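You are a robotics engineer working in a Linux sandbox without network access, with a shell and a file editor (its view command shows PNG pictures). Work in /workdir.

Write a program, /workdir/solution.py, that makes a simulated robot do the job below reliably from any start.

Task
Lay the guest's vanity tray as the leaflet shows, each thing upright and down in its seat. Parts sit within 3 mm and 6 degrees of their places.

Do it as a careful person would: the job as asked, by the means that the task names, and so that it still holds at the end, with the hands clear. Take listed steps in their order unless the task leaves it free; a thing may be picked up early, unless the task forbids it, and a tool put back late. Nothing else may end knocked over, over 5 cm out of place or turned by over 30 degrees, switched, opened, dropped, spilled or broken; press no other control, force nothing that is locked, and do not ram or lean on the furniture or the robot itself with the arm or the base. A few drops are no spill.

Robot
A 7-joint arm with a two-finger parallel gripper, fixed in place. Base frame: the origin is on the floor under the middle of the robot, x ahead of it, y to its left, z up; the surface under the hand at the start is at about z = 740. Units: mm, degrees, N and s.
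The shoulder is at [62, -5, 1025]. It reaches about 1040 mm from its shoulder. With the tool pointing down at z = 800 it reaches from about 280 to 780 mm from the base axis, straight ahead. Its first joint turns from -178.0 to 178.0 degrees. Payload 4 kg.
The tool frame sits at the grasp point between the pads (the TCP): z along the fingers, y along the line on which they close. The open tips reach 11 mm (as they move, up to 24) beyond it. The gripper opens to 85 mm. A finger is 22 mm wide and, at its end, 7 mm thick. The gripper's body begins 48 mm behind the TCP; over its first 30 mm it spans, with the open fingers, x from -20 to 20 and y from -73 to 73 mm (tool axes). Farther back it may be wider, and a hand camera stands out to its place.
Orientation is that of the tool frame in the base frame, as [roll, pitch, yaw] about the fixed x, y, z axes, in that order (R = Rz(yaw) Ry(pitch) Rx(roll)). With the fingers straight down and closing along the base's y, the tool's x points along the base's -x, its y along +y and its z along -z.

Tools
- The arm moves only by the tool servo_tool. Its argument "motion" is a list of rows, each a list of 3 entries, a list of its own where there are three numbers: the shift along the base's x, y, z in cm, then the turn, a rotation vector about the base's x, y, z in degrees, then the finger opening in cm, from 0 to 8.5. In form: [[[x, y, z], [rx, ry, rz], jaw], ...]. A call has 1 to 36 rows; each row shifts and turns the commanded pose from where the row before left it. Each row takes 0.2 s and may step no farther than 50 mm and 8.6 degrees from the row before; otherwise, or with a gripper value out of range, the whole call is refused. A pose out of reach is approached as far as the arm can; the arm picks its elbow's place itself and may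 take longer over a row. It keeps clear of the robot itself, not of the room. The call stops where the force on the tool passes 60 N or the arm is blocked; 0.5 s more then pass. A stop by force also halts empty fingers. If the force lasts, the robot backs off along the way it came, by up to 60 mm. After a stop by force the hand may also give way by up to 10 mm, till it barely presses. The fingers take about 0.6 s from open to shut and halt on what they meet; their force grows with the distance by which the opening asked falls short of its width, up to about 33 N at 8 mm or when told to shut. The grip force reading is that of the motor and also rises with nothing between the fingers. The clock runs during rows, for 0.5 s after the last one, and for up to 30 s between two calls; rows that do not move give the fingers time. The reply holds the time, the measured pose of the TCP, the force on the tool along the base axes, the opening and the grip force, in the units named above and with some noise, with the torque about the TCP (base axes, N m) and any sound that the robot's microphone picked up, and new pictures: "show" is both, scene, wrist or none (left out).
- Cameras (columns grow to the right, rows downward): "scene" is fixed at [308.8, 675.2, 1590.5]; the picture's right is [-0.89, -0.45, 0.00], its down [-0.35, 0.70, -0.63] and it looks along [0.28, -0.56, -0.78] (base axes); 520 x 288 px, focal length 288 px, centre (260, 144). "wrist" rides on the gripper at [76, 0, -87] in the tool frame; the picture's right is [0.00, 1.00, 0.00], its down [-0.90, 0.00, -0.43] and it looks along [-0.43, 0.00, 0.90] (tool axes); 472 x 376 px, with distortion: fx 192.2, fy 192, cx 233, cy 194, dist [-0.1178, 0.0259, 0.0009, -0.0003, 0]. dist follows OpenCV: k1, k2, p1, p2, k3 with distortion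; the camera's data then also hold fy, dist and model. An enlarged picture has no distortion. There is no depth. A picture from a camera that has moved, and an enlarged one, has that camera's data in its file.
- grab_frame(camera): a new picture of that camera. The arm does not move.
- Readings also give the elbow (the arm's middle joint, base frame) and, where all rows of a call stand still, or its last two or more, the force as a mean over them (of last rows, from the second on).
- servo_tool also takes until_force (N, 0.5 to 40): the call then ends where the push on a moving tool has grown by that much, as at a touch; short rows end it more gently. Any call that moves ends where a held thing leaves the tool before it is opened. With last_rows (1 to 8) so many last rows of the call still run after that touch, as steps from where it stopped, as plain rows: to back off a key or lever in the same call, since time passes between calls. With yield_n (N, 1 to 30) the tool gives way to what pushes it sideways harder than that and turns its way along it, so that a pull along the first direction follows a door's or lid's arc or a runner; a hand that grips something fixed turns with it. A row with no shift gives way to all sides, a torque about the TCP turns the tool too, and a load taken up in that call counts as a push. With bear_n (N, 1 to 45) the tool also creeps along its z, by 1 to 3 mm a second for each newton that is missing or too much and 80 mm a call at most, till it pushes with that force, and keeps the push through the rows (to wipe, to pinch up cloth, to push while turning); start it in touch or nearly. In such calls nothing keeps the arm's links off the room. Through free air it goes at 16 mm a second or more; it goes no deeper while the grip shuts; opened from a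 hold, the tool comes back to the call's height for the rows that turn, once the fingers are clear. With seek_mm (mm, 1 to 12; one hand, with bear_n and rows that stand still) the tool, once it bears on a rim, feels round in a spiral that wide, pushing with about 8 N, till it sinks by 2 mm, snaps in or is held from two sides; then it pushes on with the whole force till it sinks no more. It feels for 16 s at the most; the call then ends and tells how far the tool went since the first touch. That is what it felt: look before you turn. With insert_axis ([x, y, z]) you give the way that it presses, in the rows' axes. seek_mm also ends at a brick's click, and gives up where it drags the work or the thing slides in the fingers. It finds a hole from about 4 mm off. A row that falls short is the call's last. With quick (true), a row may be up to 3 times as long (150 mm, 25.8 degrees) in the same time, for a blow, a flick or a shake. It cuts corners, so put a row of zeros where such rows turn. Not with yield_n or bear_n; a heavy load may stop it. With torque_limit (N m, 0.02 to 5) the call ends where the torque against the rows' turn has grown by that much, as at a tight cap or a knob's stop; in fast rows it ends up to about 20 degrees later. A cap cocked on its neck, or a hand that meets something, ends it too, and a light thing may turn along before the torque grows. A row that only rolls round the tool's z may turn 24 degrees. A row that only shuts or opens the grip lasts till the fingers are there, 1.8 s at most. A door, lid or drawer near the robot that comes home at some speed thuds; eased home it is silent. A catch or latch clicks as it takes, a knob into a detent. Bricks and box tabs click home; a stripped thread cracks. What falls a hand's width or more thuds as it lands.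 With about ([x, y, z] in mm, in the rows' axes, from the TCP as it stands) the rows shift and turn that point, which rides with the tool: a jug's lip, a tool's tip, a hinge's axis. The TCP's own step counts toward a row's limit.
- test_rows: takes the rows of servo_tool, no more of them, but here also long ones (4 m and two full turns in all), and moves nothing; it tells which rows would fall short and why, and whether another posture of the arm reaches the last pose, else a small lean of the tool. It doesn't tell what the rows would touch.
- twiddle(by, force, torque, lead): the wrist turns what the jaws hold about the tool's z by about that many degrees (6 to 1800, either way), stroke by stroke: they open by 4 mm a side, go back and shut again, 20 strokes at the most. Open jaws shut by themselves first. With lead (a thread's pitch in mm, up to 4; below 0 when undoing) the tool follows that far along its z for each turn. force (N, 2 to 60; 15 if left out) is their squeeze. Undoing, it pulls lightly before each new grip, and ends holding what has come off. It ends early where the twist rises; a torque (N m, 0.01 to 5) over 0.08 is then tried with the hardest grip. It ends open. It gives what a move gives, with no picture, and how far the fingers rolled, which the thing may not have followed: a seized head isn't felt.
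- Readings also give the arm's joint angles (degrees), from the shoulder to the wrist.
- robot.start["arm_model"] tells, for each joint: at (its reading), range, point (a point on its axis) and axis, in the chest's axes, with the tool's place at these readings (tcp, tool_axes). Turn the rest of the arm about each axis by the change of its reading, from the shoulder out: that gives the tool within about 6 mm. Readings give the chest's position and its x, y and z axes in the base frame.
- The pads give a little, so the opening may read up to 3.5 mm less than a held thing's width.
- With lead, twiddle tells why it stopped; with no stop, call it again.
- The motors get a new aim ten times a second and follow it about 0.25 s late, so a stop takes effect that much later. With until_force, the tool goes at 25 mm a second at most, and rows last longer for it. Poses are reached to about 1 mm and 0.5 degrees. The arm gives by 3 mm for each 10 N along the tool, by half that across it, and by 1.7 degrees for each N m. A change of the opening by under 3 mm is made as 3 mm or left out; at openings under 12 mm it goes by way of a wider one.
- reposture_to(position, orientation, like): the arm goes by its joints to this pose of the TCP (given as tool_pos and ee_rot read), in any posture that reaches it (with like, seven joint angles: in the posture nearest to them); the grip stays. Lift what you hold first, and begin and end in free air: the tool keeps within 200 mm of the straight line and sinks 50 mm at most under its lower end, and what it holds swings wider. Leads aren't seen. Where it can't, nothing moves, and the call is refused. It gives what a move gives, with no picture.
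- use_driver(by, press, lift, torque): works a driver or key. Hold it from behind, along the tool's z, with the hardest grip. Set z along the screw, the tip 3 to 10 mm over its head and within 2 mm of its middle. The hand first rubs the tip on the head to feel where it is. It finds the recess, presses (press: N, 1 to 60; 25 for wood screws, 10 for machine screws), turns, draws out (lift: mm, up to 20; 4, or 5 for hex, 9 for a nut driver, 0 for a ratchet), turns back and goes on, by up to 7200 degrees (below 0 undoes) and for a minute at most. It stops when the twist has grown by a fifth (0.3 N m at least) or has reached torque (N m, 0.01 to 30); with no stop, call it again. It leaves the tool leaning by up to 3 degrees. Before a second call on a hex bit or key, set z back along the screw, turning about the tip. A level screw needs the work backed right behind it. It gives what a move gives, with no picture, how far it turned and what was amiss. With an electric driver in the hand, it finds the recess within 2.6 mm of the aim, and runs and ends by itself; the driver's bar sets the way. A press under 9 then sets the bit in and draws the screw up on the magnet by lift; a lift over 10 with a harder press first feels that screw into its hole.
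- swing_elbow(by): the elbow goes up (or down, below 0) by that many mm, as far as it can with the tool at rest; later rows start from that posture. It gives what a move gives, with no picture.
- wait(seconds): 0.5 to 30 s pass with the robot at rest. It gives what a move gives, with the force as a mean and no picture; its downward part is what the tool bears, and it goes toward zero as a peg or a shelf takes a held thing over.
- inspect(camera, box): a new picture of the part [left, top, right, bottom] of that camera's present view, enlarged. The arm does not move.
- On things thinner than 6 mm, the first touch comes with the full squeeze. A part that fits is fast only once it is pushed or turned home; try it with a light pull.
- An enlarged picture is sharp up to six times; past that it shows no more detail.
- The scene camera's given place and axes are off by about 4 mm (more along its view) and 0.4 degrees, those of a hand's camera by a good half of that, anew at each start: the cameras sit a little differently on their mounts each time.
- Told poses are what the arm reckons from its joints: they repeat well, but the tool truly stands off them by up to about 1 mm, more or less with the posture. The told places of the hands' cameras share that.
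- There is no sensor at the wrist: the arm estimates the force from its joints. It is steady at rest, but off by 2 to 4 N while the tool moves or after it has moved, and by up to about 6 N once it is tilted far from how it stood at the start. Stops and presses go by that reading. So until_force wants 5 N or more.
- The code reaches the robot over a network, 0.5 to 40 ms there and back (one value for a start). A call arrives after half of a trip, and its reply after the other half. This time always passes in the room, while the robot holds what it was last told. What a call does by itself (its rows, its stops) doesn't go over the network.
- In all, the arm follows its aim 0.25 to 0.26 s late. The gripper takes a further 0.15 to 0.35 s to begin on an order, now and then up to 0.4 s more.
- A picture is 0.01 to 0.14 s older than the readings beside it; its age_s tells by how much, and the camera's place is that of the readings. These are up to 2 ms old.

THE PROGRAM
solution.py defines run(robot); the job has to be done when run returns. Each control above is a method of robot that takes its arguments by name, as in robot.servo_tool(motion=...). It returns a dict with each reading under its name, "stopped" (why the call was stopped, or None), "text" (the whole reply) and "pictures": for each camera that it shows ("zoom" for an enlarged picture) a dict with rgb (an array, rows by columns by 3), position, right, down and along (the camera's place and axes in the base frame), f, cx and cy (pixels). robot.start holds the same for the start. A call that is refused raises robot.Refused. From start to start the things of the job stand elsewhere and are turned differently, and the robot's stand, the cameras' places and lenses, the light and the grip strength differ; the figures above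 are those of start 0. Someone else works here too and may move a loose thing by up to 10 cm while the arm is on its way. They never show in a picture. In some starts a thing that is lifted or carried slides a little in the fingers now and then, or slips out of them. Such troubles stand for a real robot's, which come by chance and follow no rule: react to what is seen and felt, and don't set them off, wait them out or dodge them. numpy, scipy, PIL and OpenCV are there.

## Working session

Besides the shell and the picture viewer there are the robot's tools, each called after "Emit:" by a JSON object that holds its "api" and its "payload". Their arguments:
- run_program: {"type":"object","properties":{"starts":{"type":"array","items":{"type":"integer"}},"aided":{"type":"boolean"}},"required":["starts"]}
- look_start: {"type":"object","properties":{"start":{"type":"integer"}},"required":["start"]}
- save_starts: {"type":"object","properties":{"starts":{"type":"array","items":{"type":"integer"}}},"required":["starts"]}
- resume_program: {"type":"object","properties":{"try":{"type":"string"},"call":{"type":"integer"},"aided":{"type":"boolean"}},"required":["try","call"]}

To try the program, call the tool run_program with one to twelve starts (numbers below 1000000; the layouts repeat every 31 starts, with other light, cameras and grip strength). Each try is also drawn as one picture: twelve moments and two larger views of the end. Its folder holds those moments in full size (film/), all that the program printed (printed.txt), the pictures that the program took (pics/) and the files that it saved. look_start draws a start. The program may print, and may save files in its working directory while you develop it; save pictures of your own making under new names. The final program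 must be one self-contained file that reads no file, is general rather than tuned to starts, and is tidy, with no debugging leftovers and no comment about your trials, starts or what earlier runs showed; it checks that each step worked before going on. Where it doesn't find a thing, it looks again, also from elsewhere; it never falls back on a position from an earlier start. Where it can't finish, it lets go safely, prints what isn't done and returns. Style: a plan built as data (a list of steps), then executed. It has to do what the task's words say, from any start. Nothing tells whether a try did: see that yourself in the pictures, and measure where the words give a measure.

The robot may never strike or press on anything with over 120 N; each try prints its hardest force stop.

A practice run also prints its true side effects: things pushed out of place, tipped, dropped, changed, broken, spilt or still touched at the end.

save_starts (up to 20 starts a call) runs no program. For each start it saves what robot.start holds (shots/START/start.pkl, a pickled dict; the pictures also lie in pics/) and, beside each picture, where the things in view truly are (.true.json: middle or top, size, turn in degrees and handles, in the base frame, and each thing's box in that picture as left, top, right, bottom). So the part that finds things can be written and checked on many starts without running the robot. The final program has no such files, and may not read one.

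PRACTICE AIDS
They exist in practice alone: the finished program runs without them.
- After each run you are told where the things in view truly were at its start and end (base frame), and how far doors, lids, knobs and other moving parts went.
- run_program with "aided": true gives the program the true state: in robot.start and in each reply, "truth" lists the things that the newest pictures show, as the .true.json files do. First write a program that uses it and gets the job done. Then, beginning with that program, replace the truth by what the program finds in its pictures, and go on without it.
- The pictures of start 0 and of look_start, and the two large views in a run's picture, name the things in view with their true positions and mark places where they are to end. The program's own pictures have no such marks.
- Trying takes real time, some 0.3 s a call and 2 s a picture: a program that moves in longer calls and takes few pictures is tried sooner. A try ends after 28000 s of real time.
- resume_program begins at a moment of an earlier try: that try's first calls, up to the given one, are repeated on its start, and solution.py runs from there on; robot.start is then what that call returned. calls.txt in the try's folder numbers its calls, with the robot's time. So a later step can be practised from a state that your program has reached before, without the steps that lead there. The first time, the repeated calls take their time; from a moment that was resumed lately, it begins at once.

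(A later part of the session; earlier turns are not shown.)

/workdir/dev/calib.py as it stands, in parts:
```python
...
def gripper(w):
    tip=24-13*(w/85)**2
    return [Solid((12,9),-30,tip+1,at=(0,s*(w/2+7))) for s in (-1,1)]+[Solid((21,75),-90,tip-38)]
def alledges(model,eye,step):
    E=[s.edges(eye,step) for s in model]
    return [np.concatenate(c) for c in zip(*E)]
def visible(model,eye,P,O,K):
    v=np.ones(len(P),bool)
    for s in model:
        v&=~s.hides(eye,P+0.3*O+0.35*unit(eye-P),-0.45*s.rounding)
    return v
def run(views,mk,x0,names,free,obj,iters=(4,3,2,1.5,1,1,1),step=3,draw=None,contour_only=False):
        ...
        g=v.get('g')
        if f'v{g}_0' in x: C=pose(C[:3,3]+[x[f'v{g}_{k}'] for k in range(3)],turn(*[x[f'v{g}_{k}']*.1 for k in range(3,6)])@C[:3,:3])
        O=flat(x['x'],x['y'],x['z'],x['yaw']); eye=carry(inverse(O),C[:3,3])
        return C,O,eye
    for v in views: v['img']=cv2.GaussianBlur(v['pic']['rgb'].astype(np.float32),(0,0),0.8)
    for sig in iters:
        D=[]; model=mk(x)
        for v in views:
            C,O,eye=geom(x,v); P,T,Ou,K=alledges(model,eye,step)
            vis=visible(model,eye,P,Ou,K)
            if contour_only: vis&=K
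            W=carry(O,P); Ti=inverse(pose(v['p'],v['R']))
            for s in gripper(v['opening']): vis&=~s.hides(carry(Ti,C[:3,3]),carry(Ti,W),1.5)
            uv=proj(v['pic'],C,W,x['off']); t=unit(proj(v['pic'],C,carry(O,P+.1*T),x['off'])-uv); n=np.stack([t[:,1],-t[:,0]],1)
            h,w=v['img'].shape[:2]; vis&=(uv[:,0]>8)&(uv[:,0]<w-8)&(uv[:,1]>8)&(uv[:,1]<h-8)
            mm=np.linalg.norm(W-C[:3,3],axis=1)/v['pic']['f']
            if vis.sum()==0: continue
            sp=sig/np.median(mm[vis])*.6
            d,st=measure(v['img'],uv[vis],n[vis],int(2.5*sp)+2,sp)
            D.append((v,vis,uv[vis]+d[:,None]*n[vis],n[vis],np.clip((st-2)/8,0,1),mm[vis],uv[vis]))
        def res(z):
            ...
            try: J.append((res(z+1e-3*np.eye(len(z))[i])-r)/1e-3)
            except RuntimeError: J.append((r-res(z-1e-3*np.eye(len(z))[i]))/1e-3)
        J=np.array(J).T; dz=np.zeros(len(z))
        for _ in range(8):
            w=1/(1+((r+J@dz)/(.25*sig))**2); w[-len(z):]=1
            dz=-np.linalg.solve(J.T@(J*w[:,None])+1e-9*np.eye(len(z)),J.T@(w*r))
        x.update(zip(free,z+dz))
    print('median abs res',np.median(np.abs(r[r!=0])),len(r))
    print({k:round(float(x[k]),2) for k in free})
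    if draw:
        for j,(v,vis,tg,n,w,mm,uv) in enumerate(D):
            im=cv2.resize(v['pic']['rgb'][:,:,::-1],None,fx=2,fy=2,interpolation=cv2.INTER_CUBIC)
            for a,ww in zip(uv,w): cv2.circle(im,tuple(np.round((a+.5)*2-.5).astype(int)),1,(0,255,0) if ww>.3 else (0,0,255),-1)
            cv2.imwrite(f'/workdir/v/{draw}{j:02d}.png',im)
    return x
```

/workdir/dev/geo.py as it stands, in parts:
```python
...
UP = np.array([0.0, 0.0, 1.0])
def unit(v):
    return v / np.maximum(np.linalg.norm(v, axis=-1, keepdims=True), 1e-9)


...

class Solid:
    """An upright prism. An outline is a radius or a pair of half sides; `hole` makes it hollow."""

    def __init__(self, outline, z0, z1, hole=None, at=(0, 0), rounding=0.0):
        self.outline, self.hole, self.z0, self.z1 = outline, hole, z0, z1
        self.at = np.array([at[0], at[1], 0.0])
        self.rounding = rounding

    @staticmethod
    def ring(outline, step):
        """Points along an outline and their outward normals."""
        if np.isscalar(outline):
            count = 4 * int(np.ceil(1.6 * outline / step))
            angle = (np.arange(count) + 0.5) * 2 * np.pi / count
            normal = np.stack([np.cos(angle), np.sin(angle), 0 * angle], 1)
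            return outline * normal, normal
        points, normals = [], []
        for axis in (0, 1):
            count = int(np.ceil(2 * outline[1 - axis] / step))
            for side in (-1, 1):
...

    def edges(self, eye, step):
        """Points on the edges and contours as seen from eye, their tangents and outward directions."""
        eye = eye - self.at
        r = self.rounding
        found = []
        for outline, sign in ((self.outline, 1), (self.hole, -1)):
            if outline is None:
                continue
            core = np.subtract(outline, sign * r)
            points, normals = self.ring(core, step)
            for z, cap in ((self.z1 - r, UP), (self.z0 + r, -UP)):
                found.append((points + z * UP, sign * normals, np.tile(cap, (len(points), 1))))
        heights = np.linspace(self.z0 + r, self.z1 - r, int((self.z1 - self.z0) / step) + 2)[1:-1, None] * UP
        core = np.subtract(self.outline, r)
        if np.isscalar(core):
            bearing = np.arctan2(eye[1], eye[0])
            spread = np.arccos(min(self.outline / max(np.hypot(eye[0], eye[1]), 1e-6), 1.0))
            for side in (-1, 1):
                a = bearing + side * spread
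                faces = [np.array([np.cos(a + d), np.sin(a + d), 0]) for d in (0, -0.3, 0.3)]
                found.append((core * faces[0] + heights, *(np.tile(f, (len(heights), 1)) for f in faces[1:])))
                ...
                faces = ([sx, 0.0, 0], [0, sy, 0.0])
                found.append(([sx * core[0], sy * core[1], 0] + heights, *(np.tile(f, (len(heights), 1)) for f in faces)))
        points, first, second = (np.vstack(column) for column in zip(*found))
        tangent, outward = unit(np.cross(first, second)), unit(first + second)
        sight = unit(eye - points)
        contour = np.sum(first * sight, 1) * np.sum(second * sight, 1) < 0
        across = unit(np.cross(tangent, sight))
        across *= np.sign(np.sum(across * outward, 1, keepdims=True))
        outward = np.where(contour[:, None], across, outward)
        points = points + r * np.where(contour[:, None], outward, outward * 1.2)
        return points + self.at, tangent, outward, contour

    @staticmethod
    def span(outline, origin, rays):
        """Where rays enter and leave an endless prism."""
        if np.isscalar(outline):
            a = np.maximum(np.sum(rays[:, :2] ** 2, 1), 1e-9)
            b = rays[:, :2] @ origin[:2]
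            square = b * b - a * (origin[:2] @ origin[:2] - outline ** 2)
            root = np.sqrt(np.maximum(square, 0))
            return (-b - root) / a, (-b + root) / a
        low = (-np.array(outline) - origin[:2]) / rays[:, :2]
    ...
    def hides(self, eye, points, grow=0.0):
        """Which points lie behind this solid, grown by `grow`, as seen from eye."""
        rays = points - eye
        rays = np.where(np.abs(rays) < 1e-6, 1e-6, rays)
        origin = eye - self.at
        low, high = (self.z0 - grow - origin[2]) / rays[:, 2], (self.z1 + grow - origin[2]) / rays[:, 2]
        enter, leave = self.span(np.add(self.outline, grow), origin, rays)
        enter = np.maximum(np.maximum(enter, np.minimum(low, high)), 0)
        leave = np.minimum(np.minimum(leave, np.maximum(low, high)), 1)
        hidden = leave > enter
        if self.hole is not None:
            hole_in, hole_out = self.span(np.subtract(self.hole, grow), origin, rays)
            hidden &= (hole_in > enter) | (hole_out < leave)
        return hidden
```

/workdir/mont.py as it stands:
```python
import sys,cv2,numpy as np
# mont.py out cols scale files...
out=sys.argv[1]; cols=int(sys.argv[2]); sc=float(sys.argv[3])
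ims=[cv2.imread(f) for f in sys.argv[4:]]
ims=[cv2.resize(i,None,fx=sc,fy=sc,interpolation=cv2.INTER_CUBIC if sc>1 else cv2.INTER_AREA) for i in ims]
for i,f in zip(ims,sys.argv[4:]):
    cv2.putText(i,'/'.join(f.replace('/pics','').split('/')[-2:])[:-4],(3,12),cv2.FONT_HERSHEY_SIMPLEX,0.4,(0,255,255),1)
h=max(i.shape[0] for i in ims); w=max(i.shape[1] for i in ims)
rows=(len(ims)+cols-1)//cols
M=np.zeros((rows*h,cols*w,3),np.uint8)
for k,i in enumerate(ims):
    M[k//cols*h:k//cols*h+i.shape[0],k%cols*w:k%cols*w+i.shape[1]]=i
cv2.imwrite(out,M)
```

View /workdir/v/a.png

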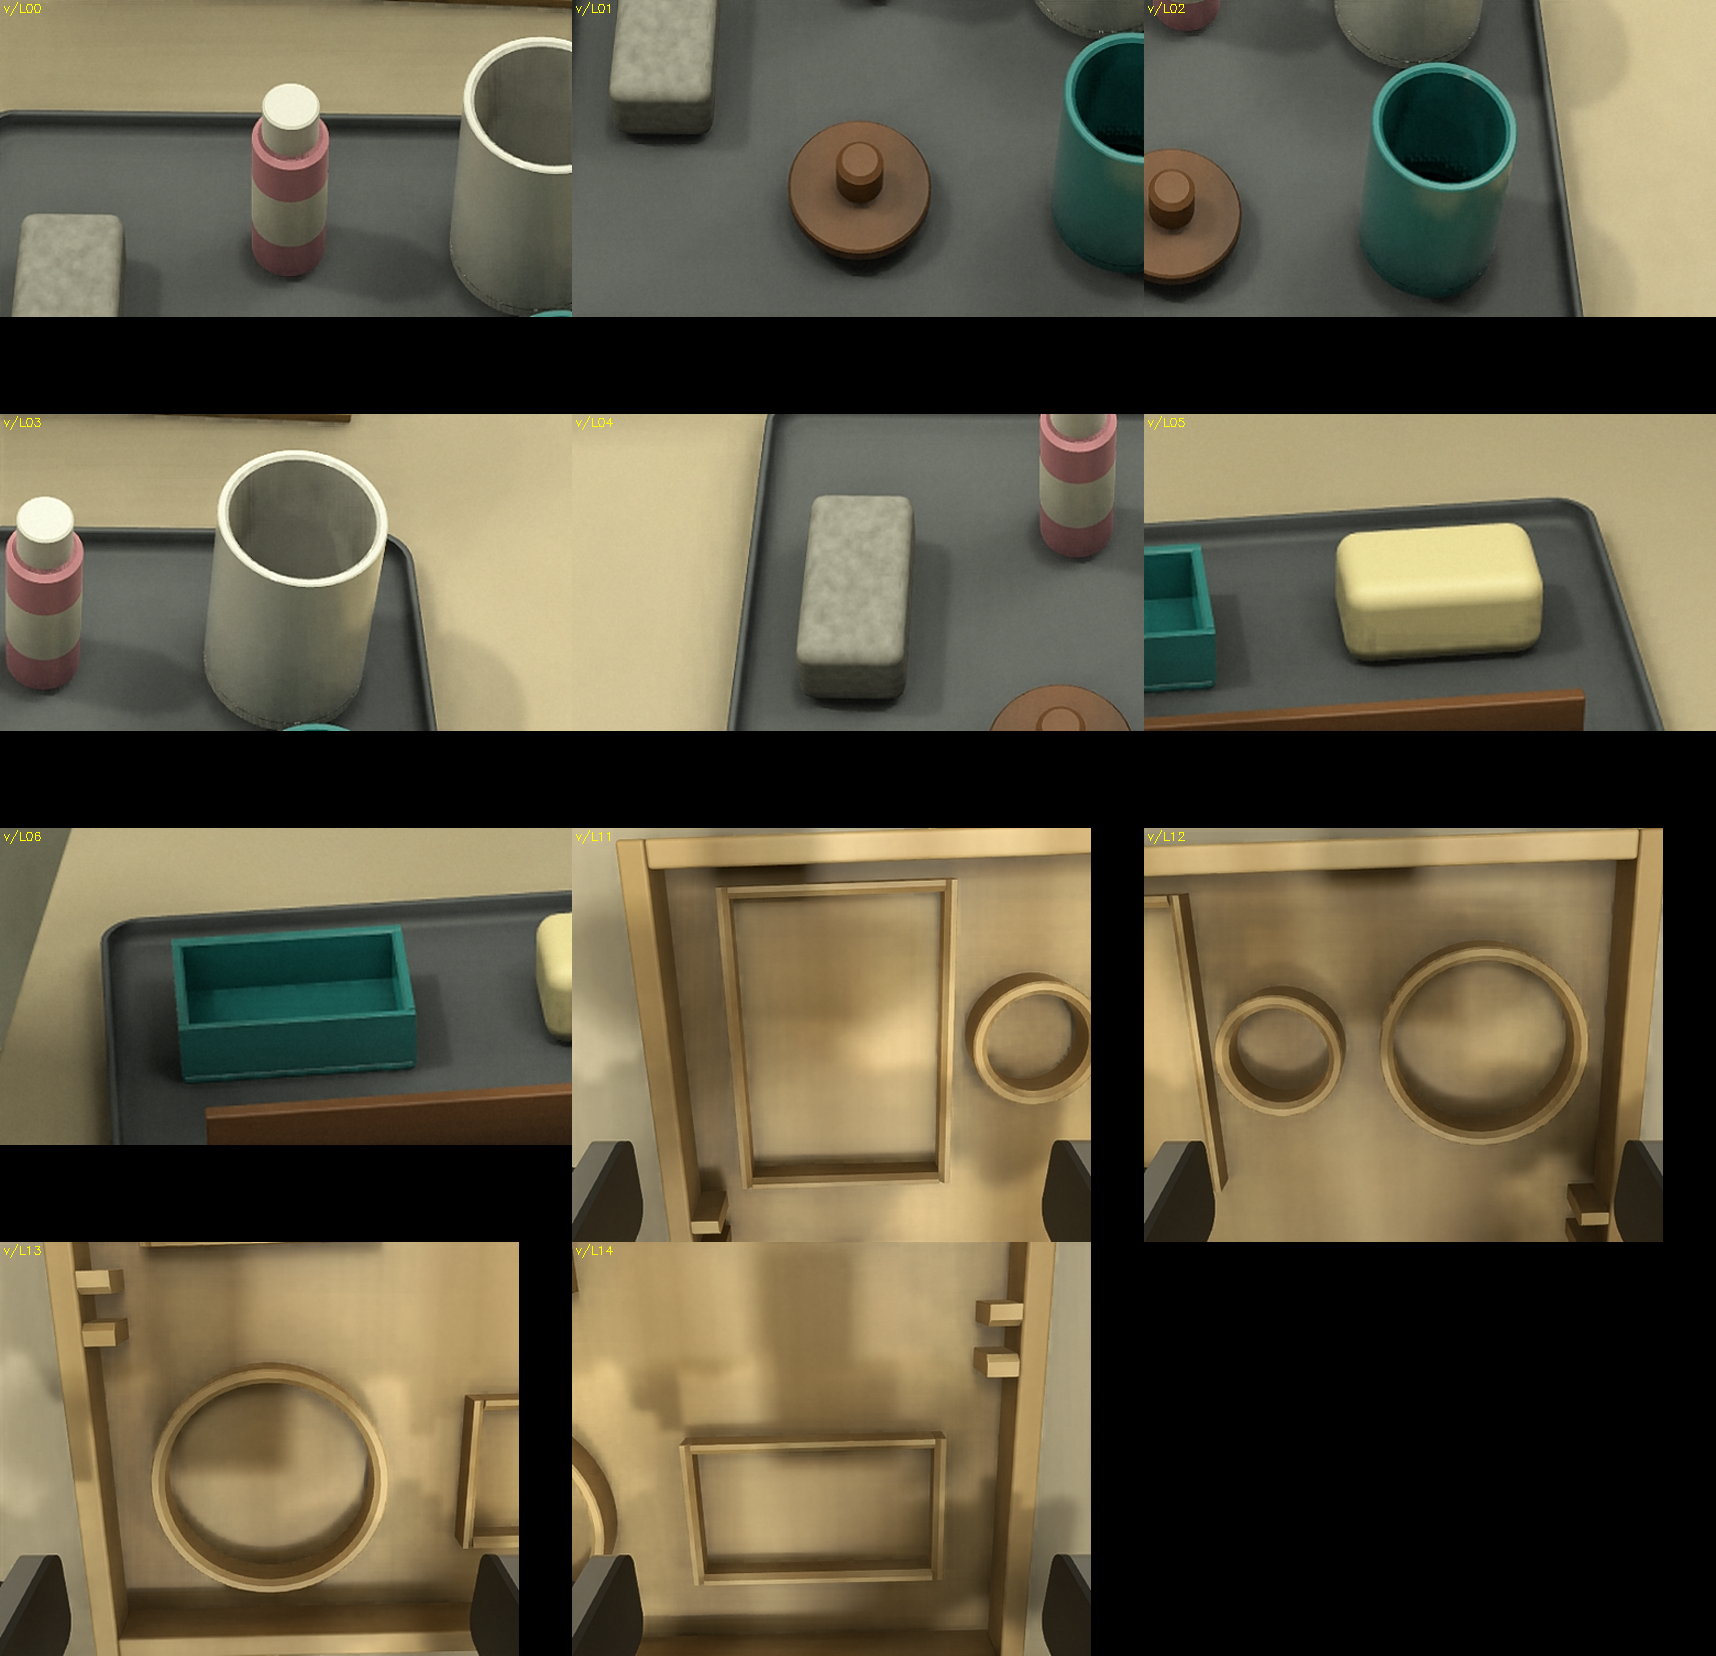

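View /workdir/v/b.png

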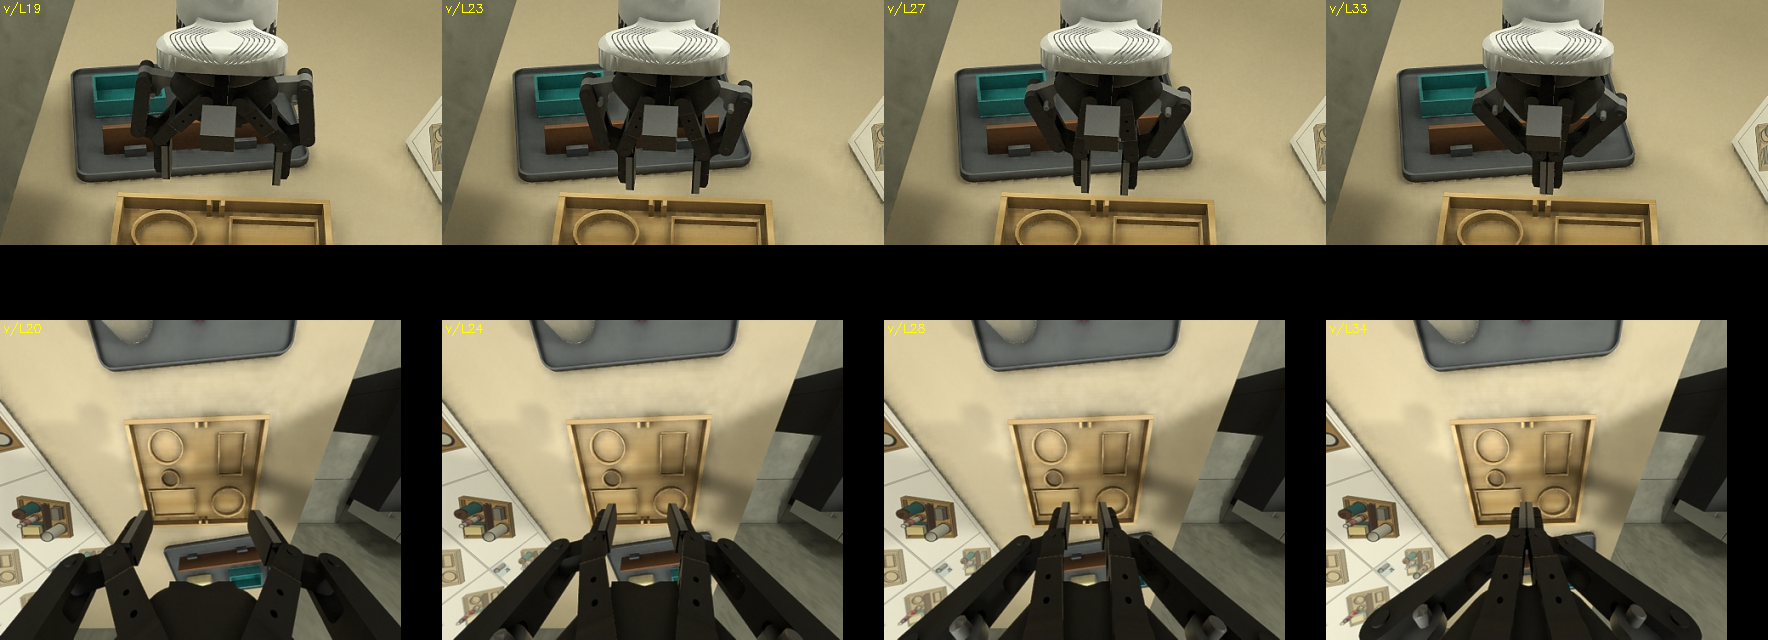

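```bash
cd /workdir; python3 - <<'EOF'
import re
s=open('dev/geo.py').read()
a=s.index('class Solid'); b=s.index('    @staticmethod\n    def ring')
s=s[:a]+'''class Solid:
    """An upright prism. An outline is a radius or a pair of half sides.

    A hole goes down to `floor`, and its mouth is chamfered down by `lead`.
    """

    def __init__(self, outline, z0, z1, hole=None, floor=None, lead=0.0, at=(0, 0), rounding=0.0):
        self.outline, self.z0, self.z1, self.rounding = outline, z0, z1, rounding
        self.hole, self.floor, self.lead = hole, z0 if floor is None else floor, lead
        self.at = np.array([at[0], at[1], 0.0])

'''+s[b:]
a=s.index('    def edges'); b=s.index('        heights = np.linspace')
s=s[:a]+'''    def edges(self, eye, step):
        """Points on edges and contours as seen from eye, their tangents, and points just off them."""
        eye = eye - self.at
        r = self.rounding
        points, normals = self.ring(np.subtract(self.outline, r), step)
        found = [(points + z * UP, normals, np.tile(cap, (len(points), 1)))
                 for z, cap in ((self.z1 - r, UP), (self.z0 + r, -UP))]
'''+s[b:]
a=s.index('        outward = np.where(contour'); b=s.index('    @staticmethod\n    def span')
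s=s[:a]+'''        outward = np.where(contour[:, None], across, outward)
        keep = contour | (r < 2)
        points = points + r * outward
        probes = np.where(keep[:, None], points + 0.3 * outward, [0, 0, (self.z0 + self.z1) / 2])
        if self.hole is not None:
            ring, normals = self.ring(self.hole, step)
            along = np.cross(normals, UP)
            points = np.vstack([points, ring + (self.z1 - self.lead) * UP, ring + self.floor * UP])
            probes = np.vstack([probes, ring + (self.z1 + 0.3) * UP, ring - 0.3 * normals + (self.floor + 0.3) * UP])
            tangent = np.vstack([tangent, along, along])
        return points + self.at, tangent, probes + self.at

'''+s[b:]
s=s.replace('''            hidden &= (hole_in > enter) | (hole_out < leave)
''','''            lowest = origin[2] + np.minimum(enter * rays[:, 2], leave * rays[:, 2])
            hidden &= (hole_in > enter) | (hole_out < leave) | (lowest < self.floor - 0.01)
''')
open('dev/geo.py','w').write(s)
s=open('dev/calib.py').read()
s=s.replace("P,T,Ou,K=alledges(model,eye,step)","P,T,Pr=alledges(model,eye,step)").replace("visible(model,eye,P,Ou,K)","visible(model,eye,Pr)").replace("            if contour_only: vis&=K\n","")
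s=s.replace("def visible(model,eye,P,O,K):","def visible(model,eye,P):").replace("P+0.3*O+0.35*unit(eye-P)","P+0.35*unit(eye-P)")
s=s.replace("Solid((21,75),-90,tip-38)]","Solid((21,75),-90,tip-60)]+[Solid((20,14),-90,tip-38,at=(0,s*(w/2+16))) for s in (-1,1)]")
s=s.replace("            for s in gripper(v['opening']): vis","            for s in (gripper(v['opening']) if v['cam']=='wrist' else []): vis")
s=s.replace("print({k:round(float(x[k]),2) for k in free})","print(' '.join(f'{k}={x[k]:.2f}' for k in free if k[0]!='v'))")
open('dev/calib.py','w').write(s)
EOF
cat > dev/cal_tray.py <<'EOF'
from calib import *
L=pickle.load(open('/workdir/runs/005_start12/log.pkl','rb'))
views=[v for v in L if v['tag']=='tray']
for g,v in enumerate(views): v['g']=g
def mk(x):
    f=x['fl']
    m=[Solid((x['ax'],x['ay']),0,22,(x['bx'],x['by']),f)]
    for n in 'ljc': m.append(Solid(x[n+'o'],f,x[n+'h'],x[n+'i'],lead=x['lead'],at=(x[n+'x'],x[n+'y'])))
    for n in 'rp': m.append(Solid((x[n+'a']+x[n+'t'],x[n+'b']+x[n+'t']),f,x[n+'h'],(x[n+'a'],x[n+'b']),lead=x['lead2'],at=(x[n+'x'],x[n+'y'])))
    for sx in (-1,1):
        for sy in (-1,1): m.append(Solid((x['dl'],x['dt']/2),f,x['dh'],at=(sx*(95-x['dl']),x['dy']+sy*(x['dg']+x['dt']/2))))
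    return m
x0=dict(x=543,y=135,z=740,yaw=-88,off=.5,c0=0,c1=0,c2=0,c3=0,c4=0,c5=0,fl=6,ax=102,ay=107,bx=95,by=100,lead=1.5,lead2=1.5,
 lx=3,ly=51,lo=17,li=14,lh=18,jx=59,jy=51,jo=28,ji=25,jh=18,cx=-50,cy=-56,co=32,ci=29,ch=18,
 rx=-50,ry=51,ra=28,rb=41,rt=2.5,rh=14,px=42,py=-56,pa=34,pb=19,pt=2.5,ph=14,dl=4,dt=5,dh=22,dy=-7,dg=3.8)
x=run(views,mk,x0,None,['x','y','yaw','c0','c1','c2','c3','c4','c5'],None,iters=(4,3,2,1.5))
for g in range(len(views)):
    for k in range(6): x[f'v{g}_{k}']=0
free=[k for k in x if k not in ('z','off','ax','ay')]
x=run(views,mk,x,None,free,None,iters=(1.5,1,1,.8,.6,.6),draw='t')
print(np.round([[x[f'v{g}_{k}'] for k in range(6)] for g in range(len(views))],2))
EOF
cd dev; time python3 cal_tray.py; cd ..; python3 mont.py v/a.png 2 0.85 v/t00.png v/t01.png v/t05.png v/t07.png
```

```text
median abs res 0.3978562907225046 6173
x=542.59 y=134.18 yaw=-88.19 c0=-0.14 c1=-5.57 c2=-2.96 c3=-0.95 c4=-0.58 c5=0.36
median abs res 0.06754724598328964 6387
x=542.42 y=134.20 yaw=-88.21 c0=-2.07 c1=-2.49 c2=-5.51 c3=0.10 c4=-0.13 c5=0.15 fl=6.62 bx=95.40 by=100.58 lead=0.89 lead2=1.43 lx=3.05 ly=51.19 lo=17.29 li=13.81 lh=17.75 jx=59.09 jy=51.19 jo=28.34 ji=24.83 jh=17.77 cx=-50.09 cy=-56.09 co=32.41 ci=28.81 ch=17.96 rx=-50.04 ry=51.22 ra=27.83 rb=40.88 rt=3.00 rh=14.49 px=42.13 py=-56.10 pa=33.84 pb=18.84 pt=3.00 ph=14.40 dl=3.88 dt=5.41 dh=22.34 dy=-6.99 dg=3.55
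[[ 0.15  0.09 -0.02 -0.02 -0.02  0.01]
 [ 0.08  0.1  -0.11  0.1  -0.01 -0.02]
 [-0.09 -0.1   0.05  0.    0.02 -0.12]
 [-0.1  -0.06 -0.16  0.07  0.09  0.06]
 [ 0.04  0.03  0.    0.    0.07 -0.05]
 [ 0.11 -0.11 -0.27 -0.07  0.03 -0.08]
 [-0.01  0.12  0.24 -0.01 -0.01 -0.01]
 [-0.16  0.01  0.04  0.    0.17  0.18]
 [ 0.13  0.17 -0.01  0.   -0.04  0.08]
 [ 0.19 -0.22 -0.06 -0.02 -0.02 -0.06]
 [-0.29  0.17  0.15  0.01  0.09 -0.05]
 [-0.05 -0.16  0.14 -0.1  -0.02  0.05]]
real	0m28.683s
user	0m28.934s
sys	0m0.173s
```

View /workdir/v/a.png

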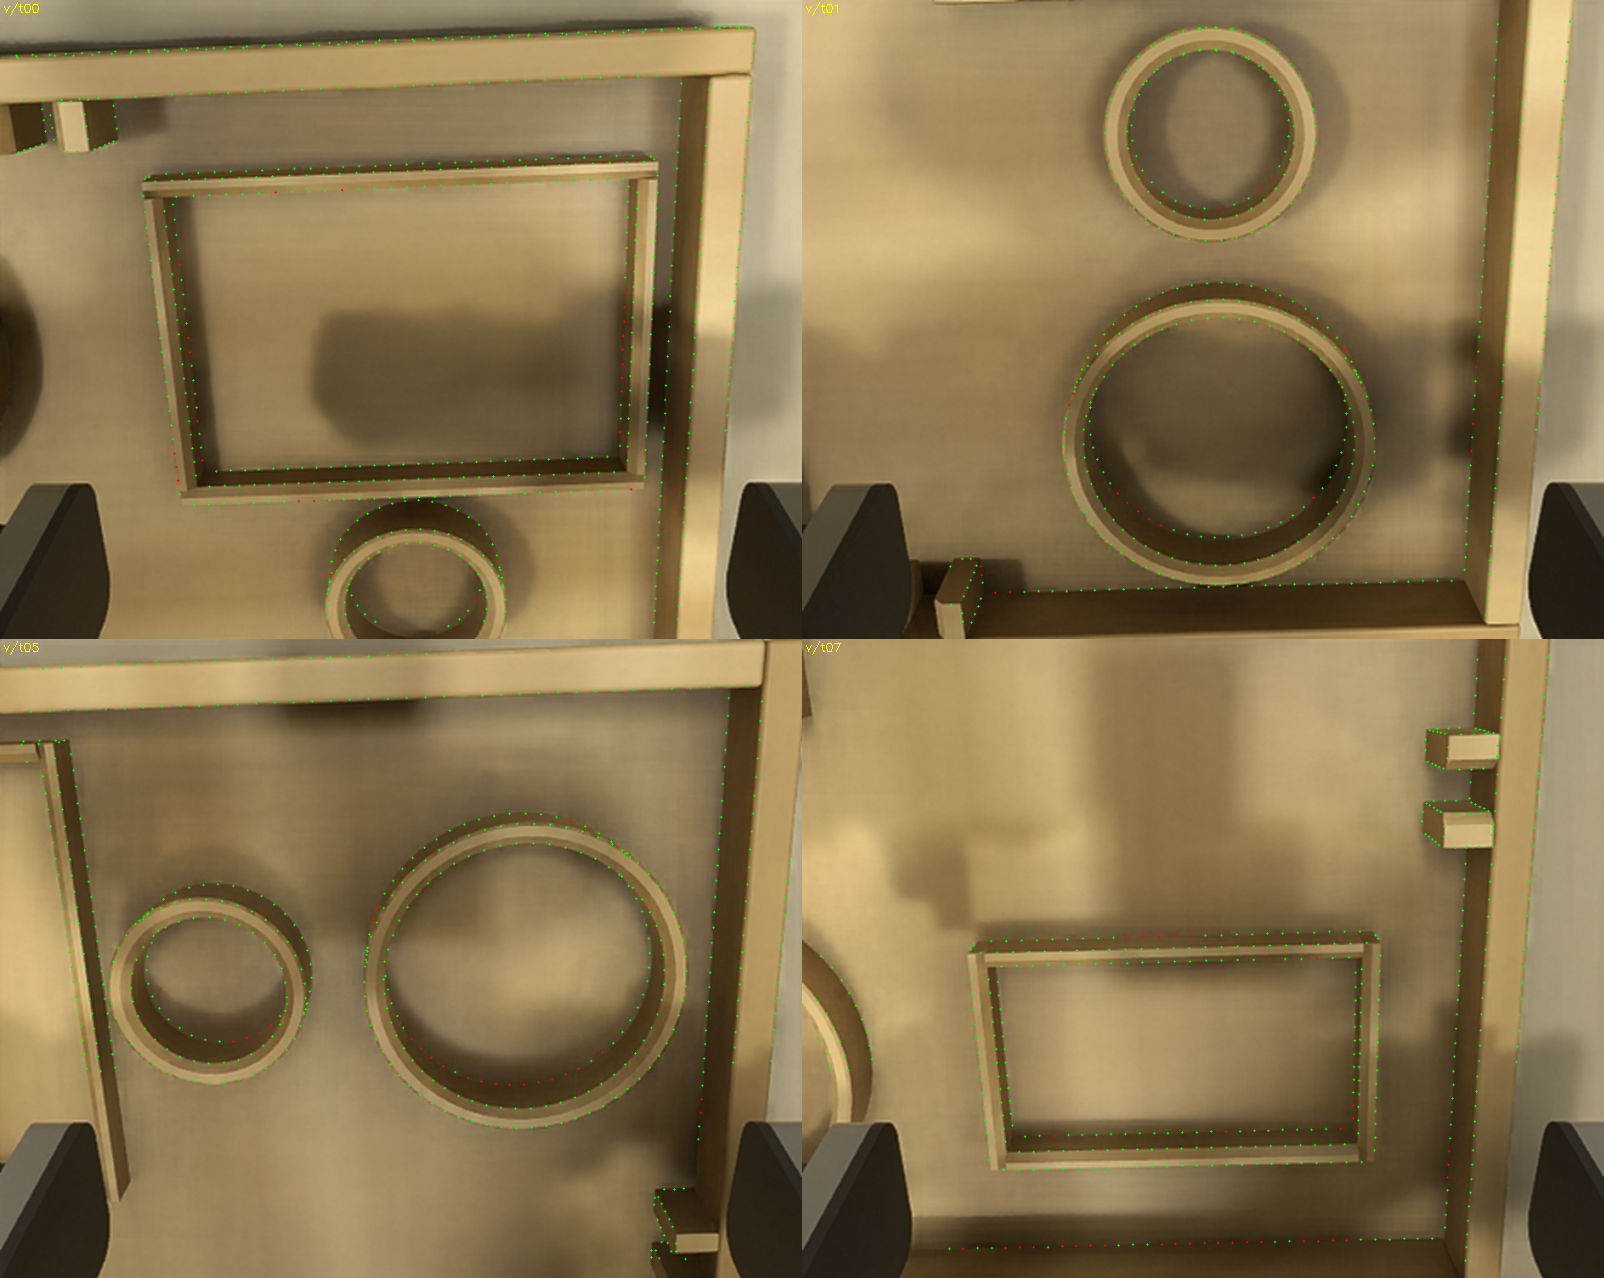

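```bash
cd /workdir; cat >> dev/cal_tray.py <<'EOF'
EOF
cat > dev/cal_parts.py <<'EOF'
from calib import *
exec(open('cal_tray.py').read().split("x=run(")[0].split("from calib import *")[1])
x0.update(x=542.42,y=134.2,yaw=-88.21,c0=-2.07,c1=-2.49,c2=-5.3,c3=.1,c4=-.13,c5=.15,lo=17.25,li=13.75,jo=28.25,ji=24.75,co=32.25,ci=28.75,ra=27.75,rb=40.75,pa=33.75,pb=18.75,rt=3,pt=3,dg=3.6,dt=5.4,lead=1)
for g in range(len(views)):
    for k in range(6): x0[f'v{g}_{k}']=0
free=['x','y','yaw','ax','ay','bx','by','fl','lead','lead2','lh','jh','ch','rh','ph','dl','dt','dh','dg','dy']+[f'c{k}' for k in range(6)]+[k for k in x0 if k[0]=='v']
xt=run(views,mk,x0,None,free,None,iters=(1,1,.6,.6))
cal={k:xt[k] for k in ['c0','c1','c2','c3','c4','c5','off']}
T={t['name']:t for v in L if v['truth'] for t in v['truth']}
M={
'jar stopper':(lambda x:[Solid(x['r0'],0,x['z0']),Solid(x['r1'],x['z0'],x['z1'],rounding=.8),Solid(x['r2'],x['z1'],30,rounding=1.5)],dict(r0=19.5,z0=10,r1=24.5,z1=15,r2=8),['z0','r1','z1','r2']),
'lotion miniature':(lambda x:[Solid(x['r0'],0,x['z0'],rounding=1),Solid(x['r1'],x['z0'],x['z1'],rounding=.8)],dict(r0=13,z0=66,r1=9.5,z1=82),['r0','z0','r1','z1']),
'pumice stone':(lambda x:[Solid((x['a'],x['b']),0,x['h'],rounding=x['r'])],dict(a=33,b=18,h=28,r=4),['a','b','h','r']),
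'guest soap':(lambda x:[Solid((x['a'],x['b']),0,x['h'],rounding=x['r'])],dict(a=21,b=34,h=32,r=7),['a','b','h','r']),
'cotton jar':(lambda x:[Solid(x['r0'],0,x['h'],x['r1'],x['f'],lead=x['l'])],dict(r0=24,r1=20,h=72,f=4,l=1),['r0','r1','h','f','l']),
'rinsing cup':(lambda x:[Solid(x['r0'],0,x['h'],x['r1'],x['f'],lead=x['l'])],dict(r0=28,r1=24,h=85,f=4,l=1),['r0','r1','h','f','l']),
'soap rest':(lambda x:[Solid((x['a'],x['b']),0,x['h'],(x['ai'],x['bi']),x['f'],lead=x['l'])],dict(a=27,b=40,ai=23.5,bi=36.5,h=24,f=4,l=0.01),['a','b','ai','bi','h','f']),
'divider strip':(lambda x:[Solid((x['a'],x['b']),0,x['h'])],dict(a=94,b=3,h=36),['a','b','h']),
}
for j,(n,(mk,d,fr)) in enumerate(M.items()):
    vs=[v for v in L if v['tag']==n]
    for g,v in enumerate(vs): v['g']=g
    t=T[n]; x=dict(cal,x=t['centre'][0],y=t['centre'][1],z=744,yaw=t['yaw'],**d)
    print(n,t['centre'],t['yaw'])
    pf=['x','y']+(['yaw'] if 'a' in d else [])
    x=run(vs,mk,x,None,pf,None,iters=(4,3,2))
    for g in range(len(vs)):
        for k in range(6): x[f'v{g}_{k}']=0
    x=run(vs,mk,x,None,pf+fr+[k for k in x if k[0]=='v'],None,iters=(3,2,2,1.5,1,1,1),step=2,draw=f'p{j}_')
EOF
cd dev; time python3 cal_parts.py | grep -v median; cd ..; python3 mont.py v/a.png 4 0.5 v/p?_0?.png
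```

```text
x=542.49 y=134.19 yaw=-88.21 ax=101.83 ay=106.60 bx=95.17 by=100.26 fl=6.60 lead=0.93 lead2=1.40 lh=17.77 jh=17.79 ch=17.88 rh=14.42 ph=14.35 dl=3.97 dt=5.37 dh=22.08 dg=3.55 dy=-7.03 c0=-2.06 c1=-2.66 c2=-5.00 c3=0.05 c4=-0.13 c5=0.16
jar stopper [543.0, -180.0, 759.0] -86.0
x=542.16 y=-180.63
x=542.05 y=-181.36 z0=13.74 r1=23.98 z1=14.10 r2=8.04
lotion miniature [541.0, -86.0, 785.0] -86.0
x=540.63 y=-86.34Traceback (most recent call last):
  File "/workdir/dev/calib.py", line 67, in run
    try: J.append((res(z+1e-3*np.eye(len(z))[i])-r)/1e-3)
                   ~~~^^^^^^^^^^^^^^^^^^^^^^^^^^
  File "/workdir/dev/calib.py", line 61, in res
    if len(P)!=len(vis): raise RuntimeError('count')
                         ^^^^^^^^^^^^^^^^^^^^^^^^^^^
RuntimeError: count

During handling of the above exception, another exception occurred:

Traceback (most recent call last):
  File "/workdir/dev/cal_parts.py", line 29, in <module>
    x=run(vs,mk,x,None,pf+fr+[k for k in x if k[0]=='v'],None,iters=(3,2,2,1.5,1,1,1),step=2,draw=f'p{j}_')
  File "/workdir/dev/calib.py", line 68, in run
    except RuntimeError: J.append((r-res(z-1e-3*np.eye(len(z))[i]))/1e-3)
                                     ~~~^^^^^^^^^^^^^^^^^^^^^^^^^^
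  File "/workdir/dev/calib.py", line 61, in res
    if len(P)!=len(vis): raise RuntimeError('count')
                         ^^^^^^^^^^^^^^^^^^^^^^^^^^^
RuntimeError: count

real	0m15.271s
user	0m15.546s
sys	0m0.123s
```

View /workdir/v/a.png

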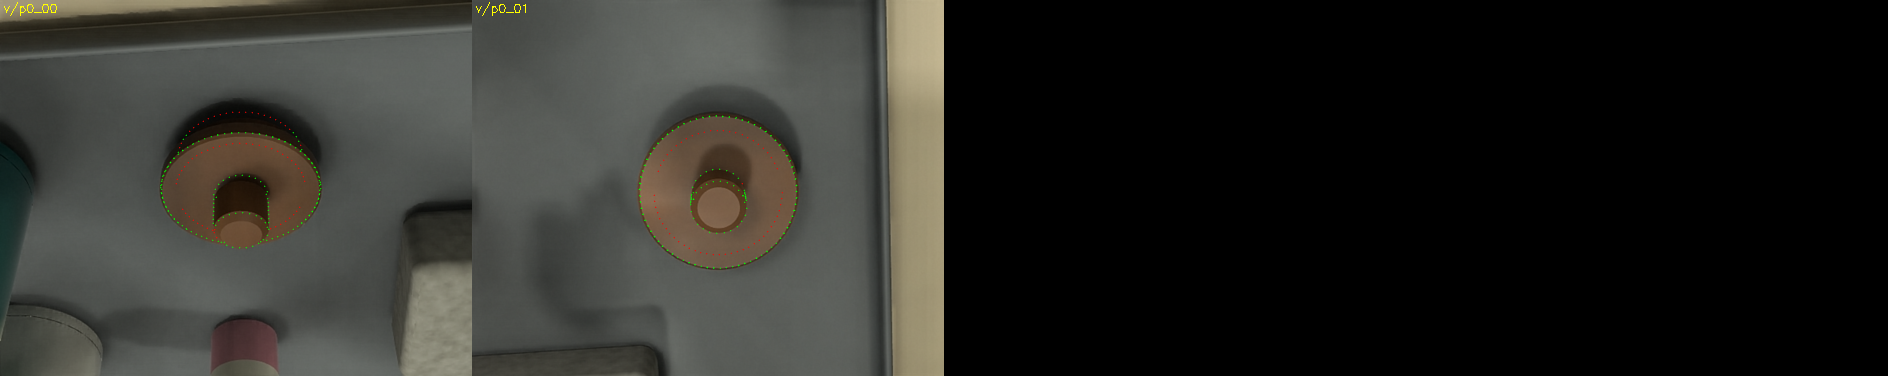

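```bash
cd /workdir/dev; sed -i "s/t=T\[n\]; x=dict/d={k:v+0.0137*(i+1) for i,(k,v) in enumerate(d.items())}; t=T[n]; x=dict/; s/dict(r0=19.5,z0=10,r1=24.5,z1=15,r2=8),\['z0','r1','z1','r2'\]/dict(r0=19.5,z0=8,r1=24.5,z1=14,r2=8),['r1','z1','r2']/" cal_parts.py; python3 cal_parts.py | grep -v median | tail -n +2; cd ..; python3 - <<'EOF'
import cv2,glob,numpy as np
fs=sorted(glob.glob('v/p?_0?.png'))
ims=[cv2.imread(f)[80:680,170:770] for f in fs]
ims=[cv2.resize(i,(450,450),interpolation=cv2.INTER_AREA) for i in ims]
while len(ims)%4: ims.append(ims[0]*0)
cv2.imwrite('v/a.png',np.vstack([np.hstack(ims[i:i+4]) for i in range(0,len(ims),4)]))
EOF
```

```text
jar stopper [543.0, -180.0, 759.0] -86.0
x=542.11 y=-180.83
x=542.06 y=-180.87 r1=23.98 z1=13.27 r2=8.00
lotion miniature [541.0, -86.0, 785.0] -86.0
x=540.63 y=-86.34
x=540.39 y=-86.01 r0=13.20 z0=63.26 r1=9.63 z1=80.67
pumice stone [469.0, -128.0, 758.0] -86.0
x=468.26 y=-128.29 yaw=-86.14
x=468.32 y=-128.64 yaw=-85.87 a=32.82 b=17.97 h=29.06 r=5.85
guest soap [540.0, 435.0, 760.0] -79.0
x=538.74 y=434.15 yaw=-78.50
x=538.71 y=434.15 yaw=-78.64 a=21.05 b=34.03 h=31.77 r=7.70
cotton jar [633.0, -174.0, 780.0] -86.0
x=632.12 y=-173.84
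x=631.94 y=-173.71 r0=23.73 r1=20.50 h=71.59 f=6.66 l=1.16
rinsing cup [626.0, -80.0, 786.0] -86.0
x=625.28 y=-80.25
x=625.16 y=-79.89 r0=28.15 r1=24.56 h=83.76 f=5.90 l=0.76
soap rest [422.0, 411.0, 756.0] -79.0
x=421.27 y=410.73 yaw=-78.66
x=421.10 y=410.40 yaw=-78.55 a=27.14 b=40.19 ai=24.60 bi=36.46 h=23.09 f=-1.83
divider strip [498.0, 335.0, 762.0] -169.0
x=497.65 y=334.29 yaw=-168.48
x=497.46 y=334.19 yaw=-168.58 a=93.82 b=2.79 h=35.50
```

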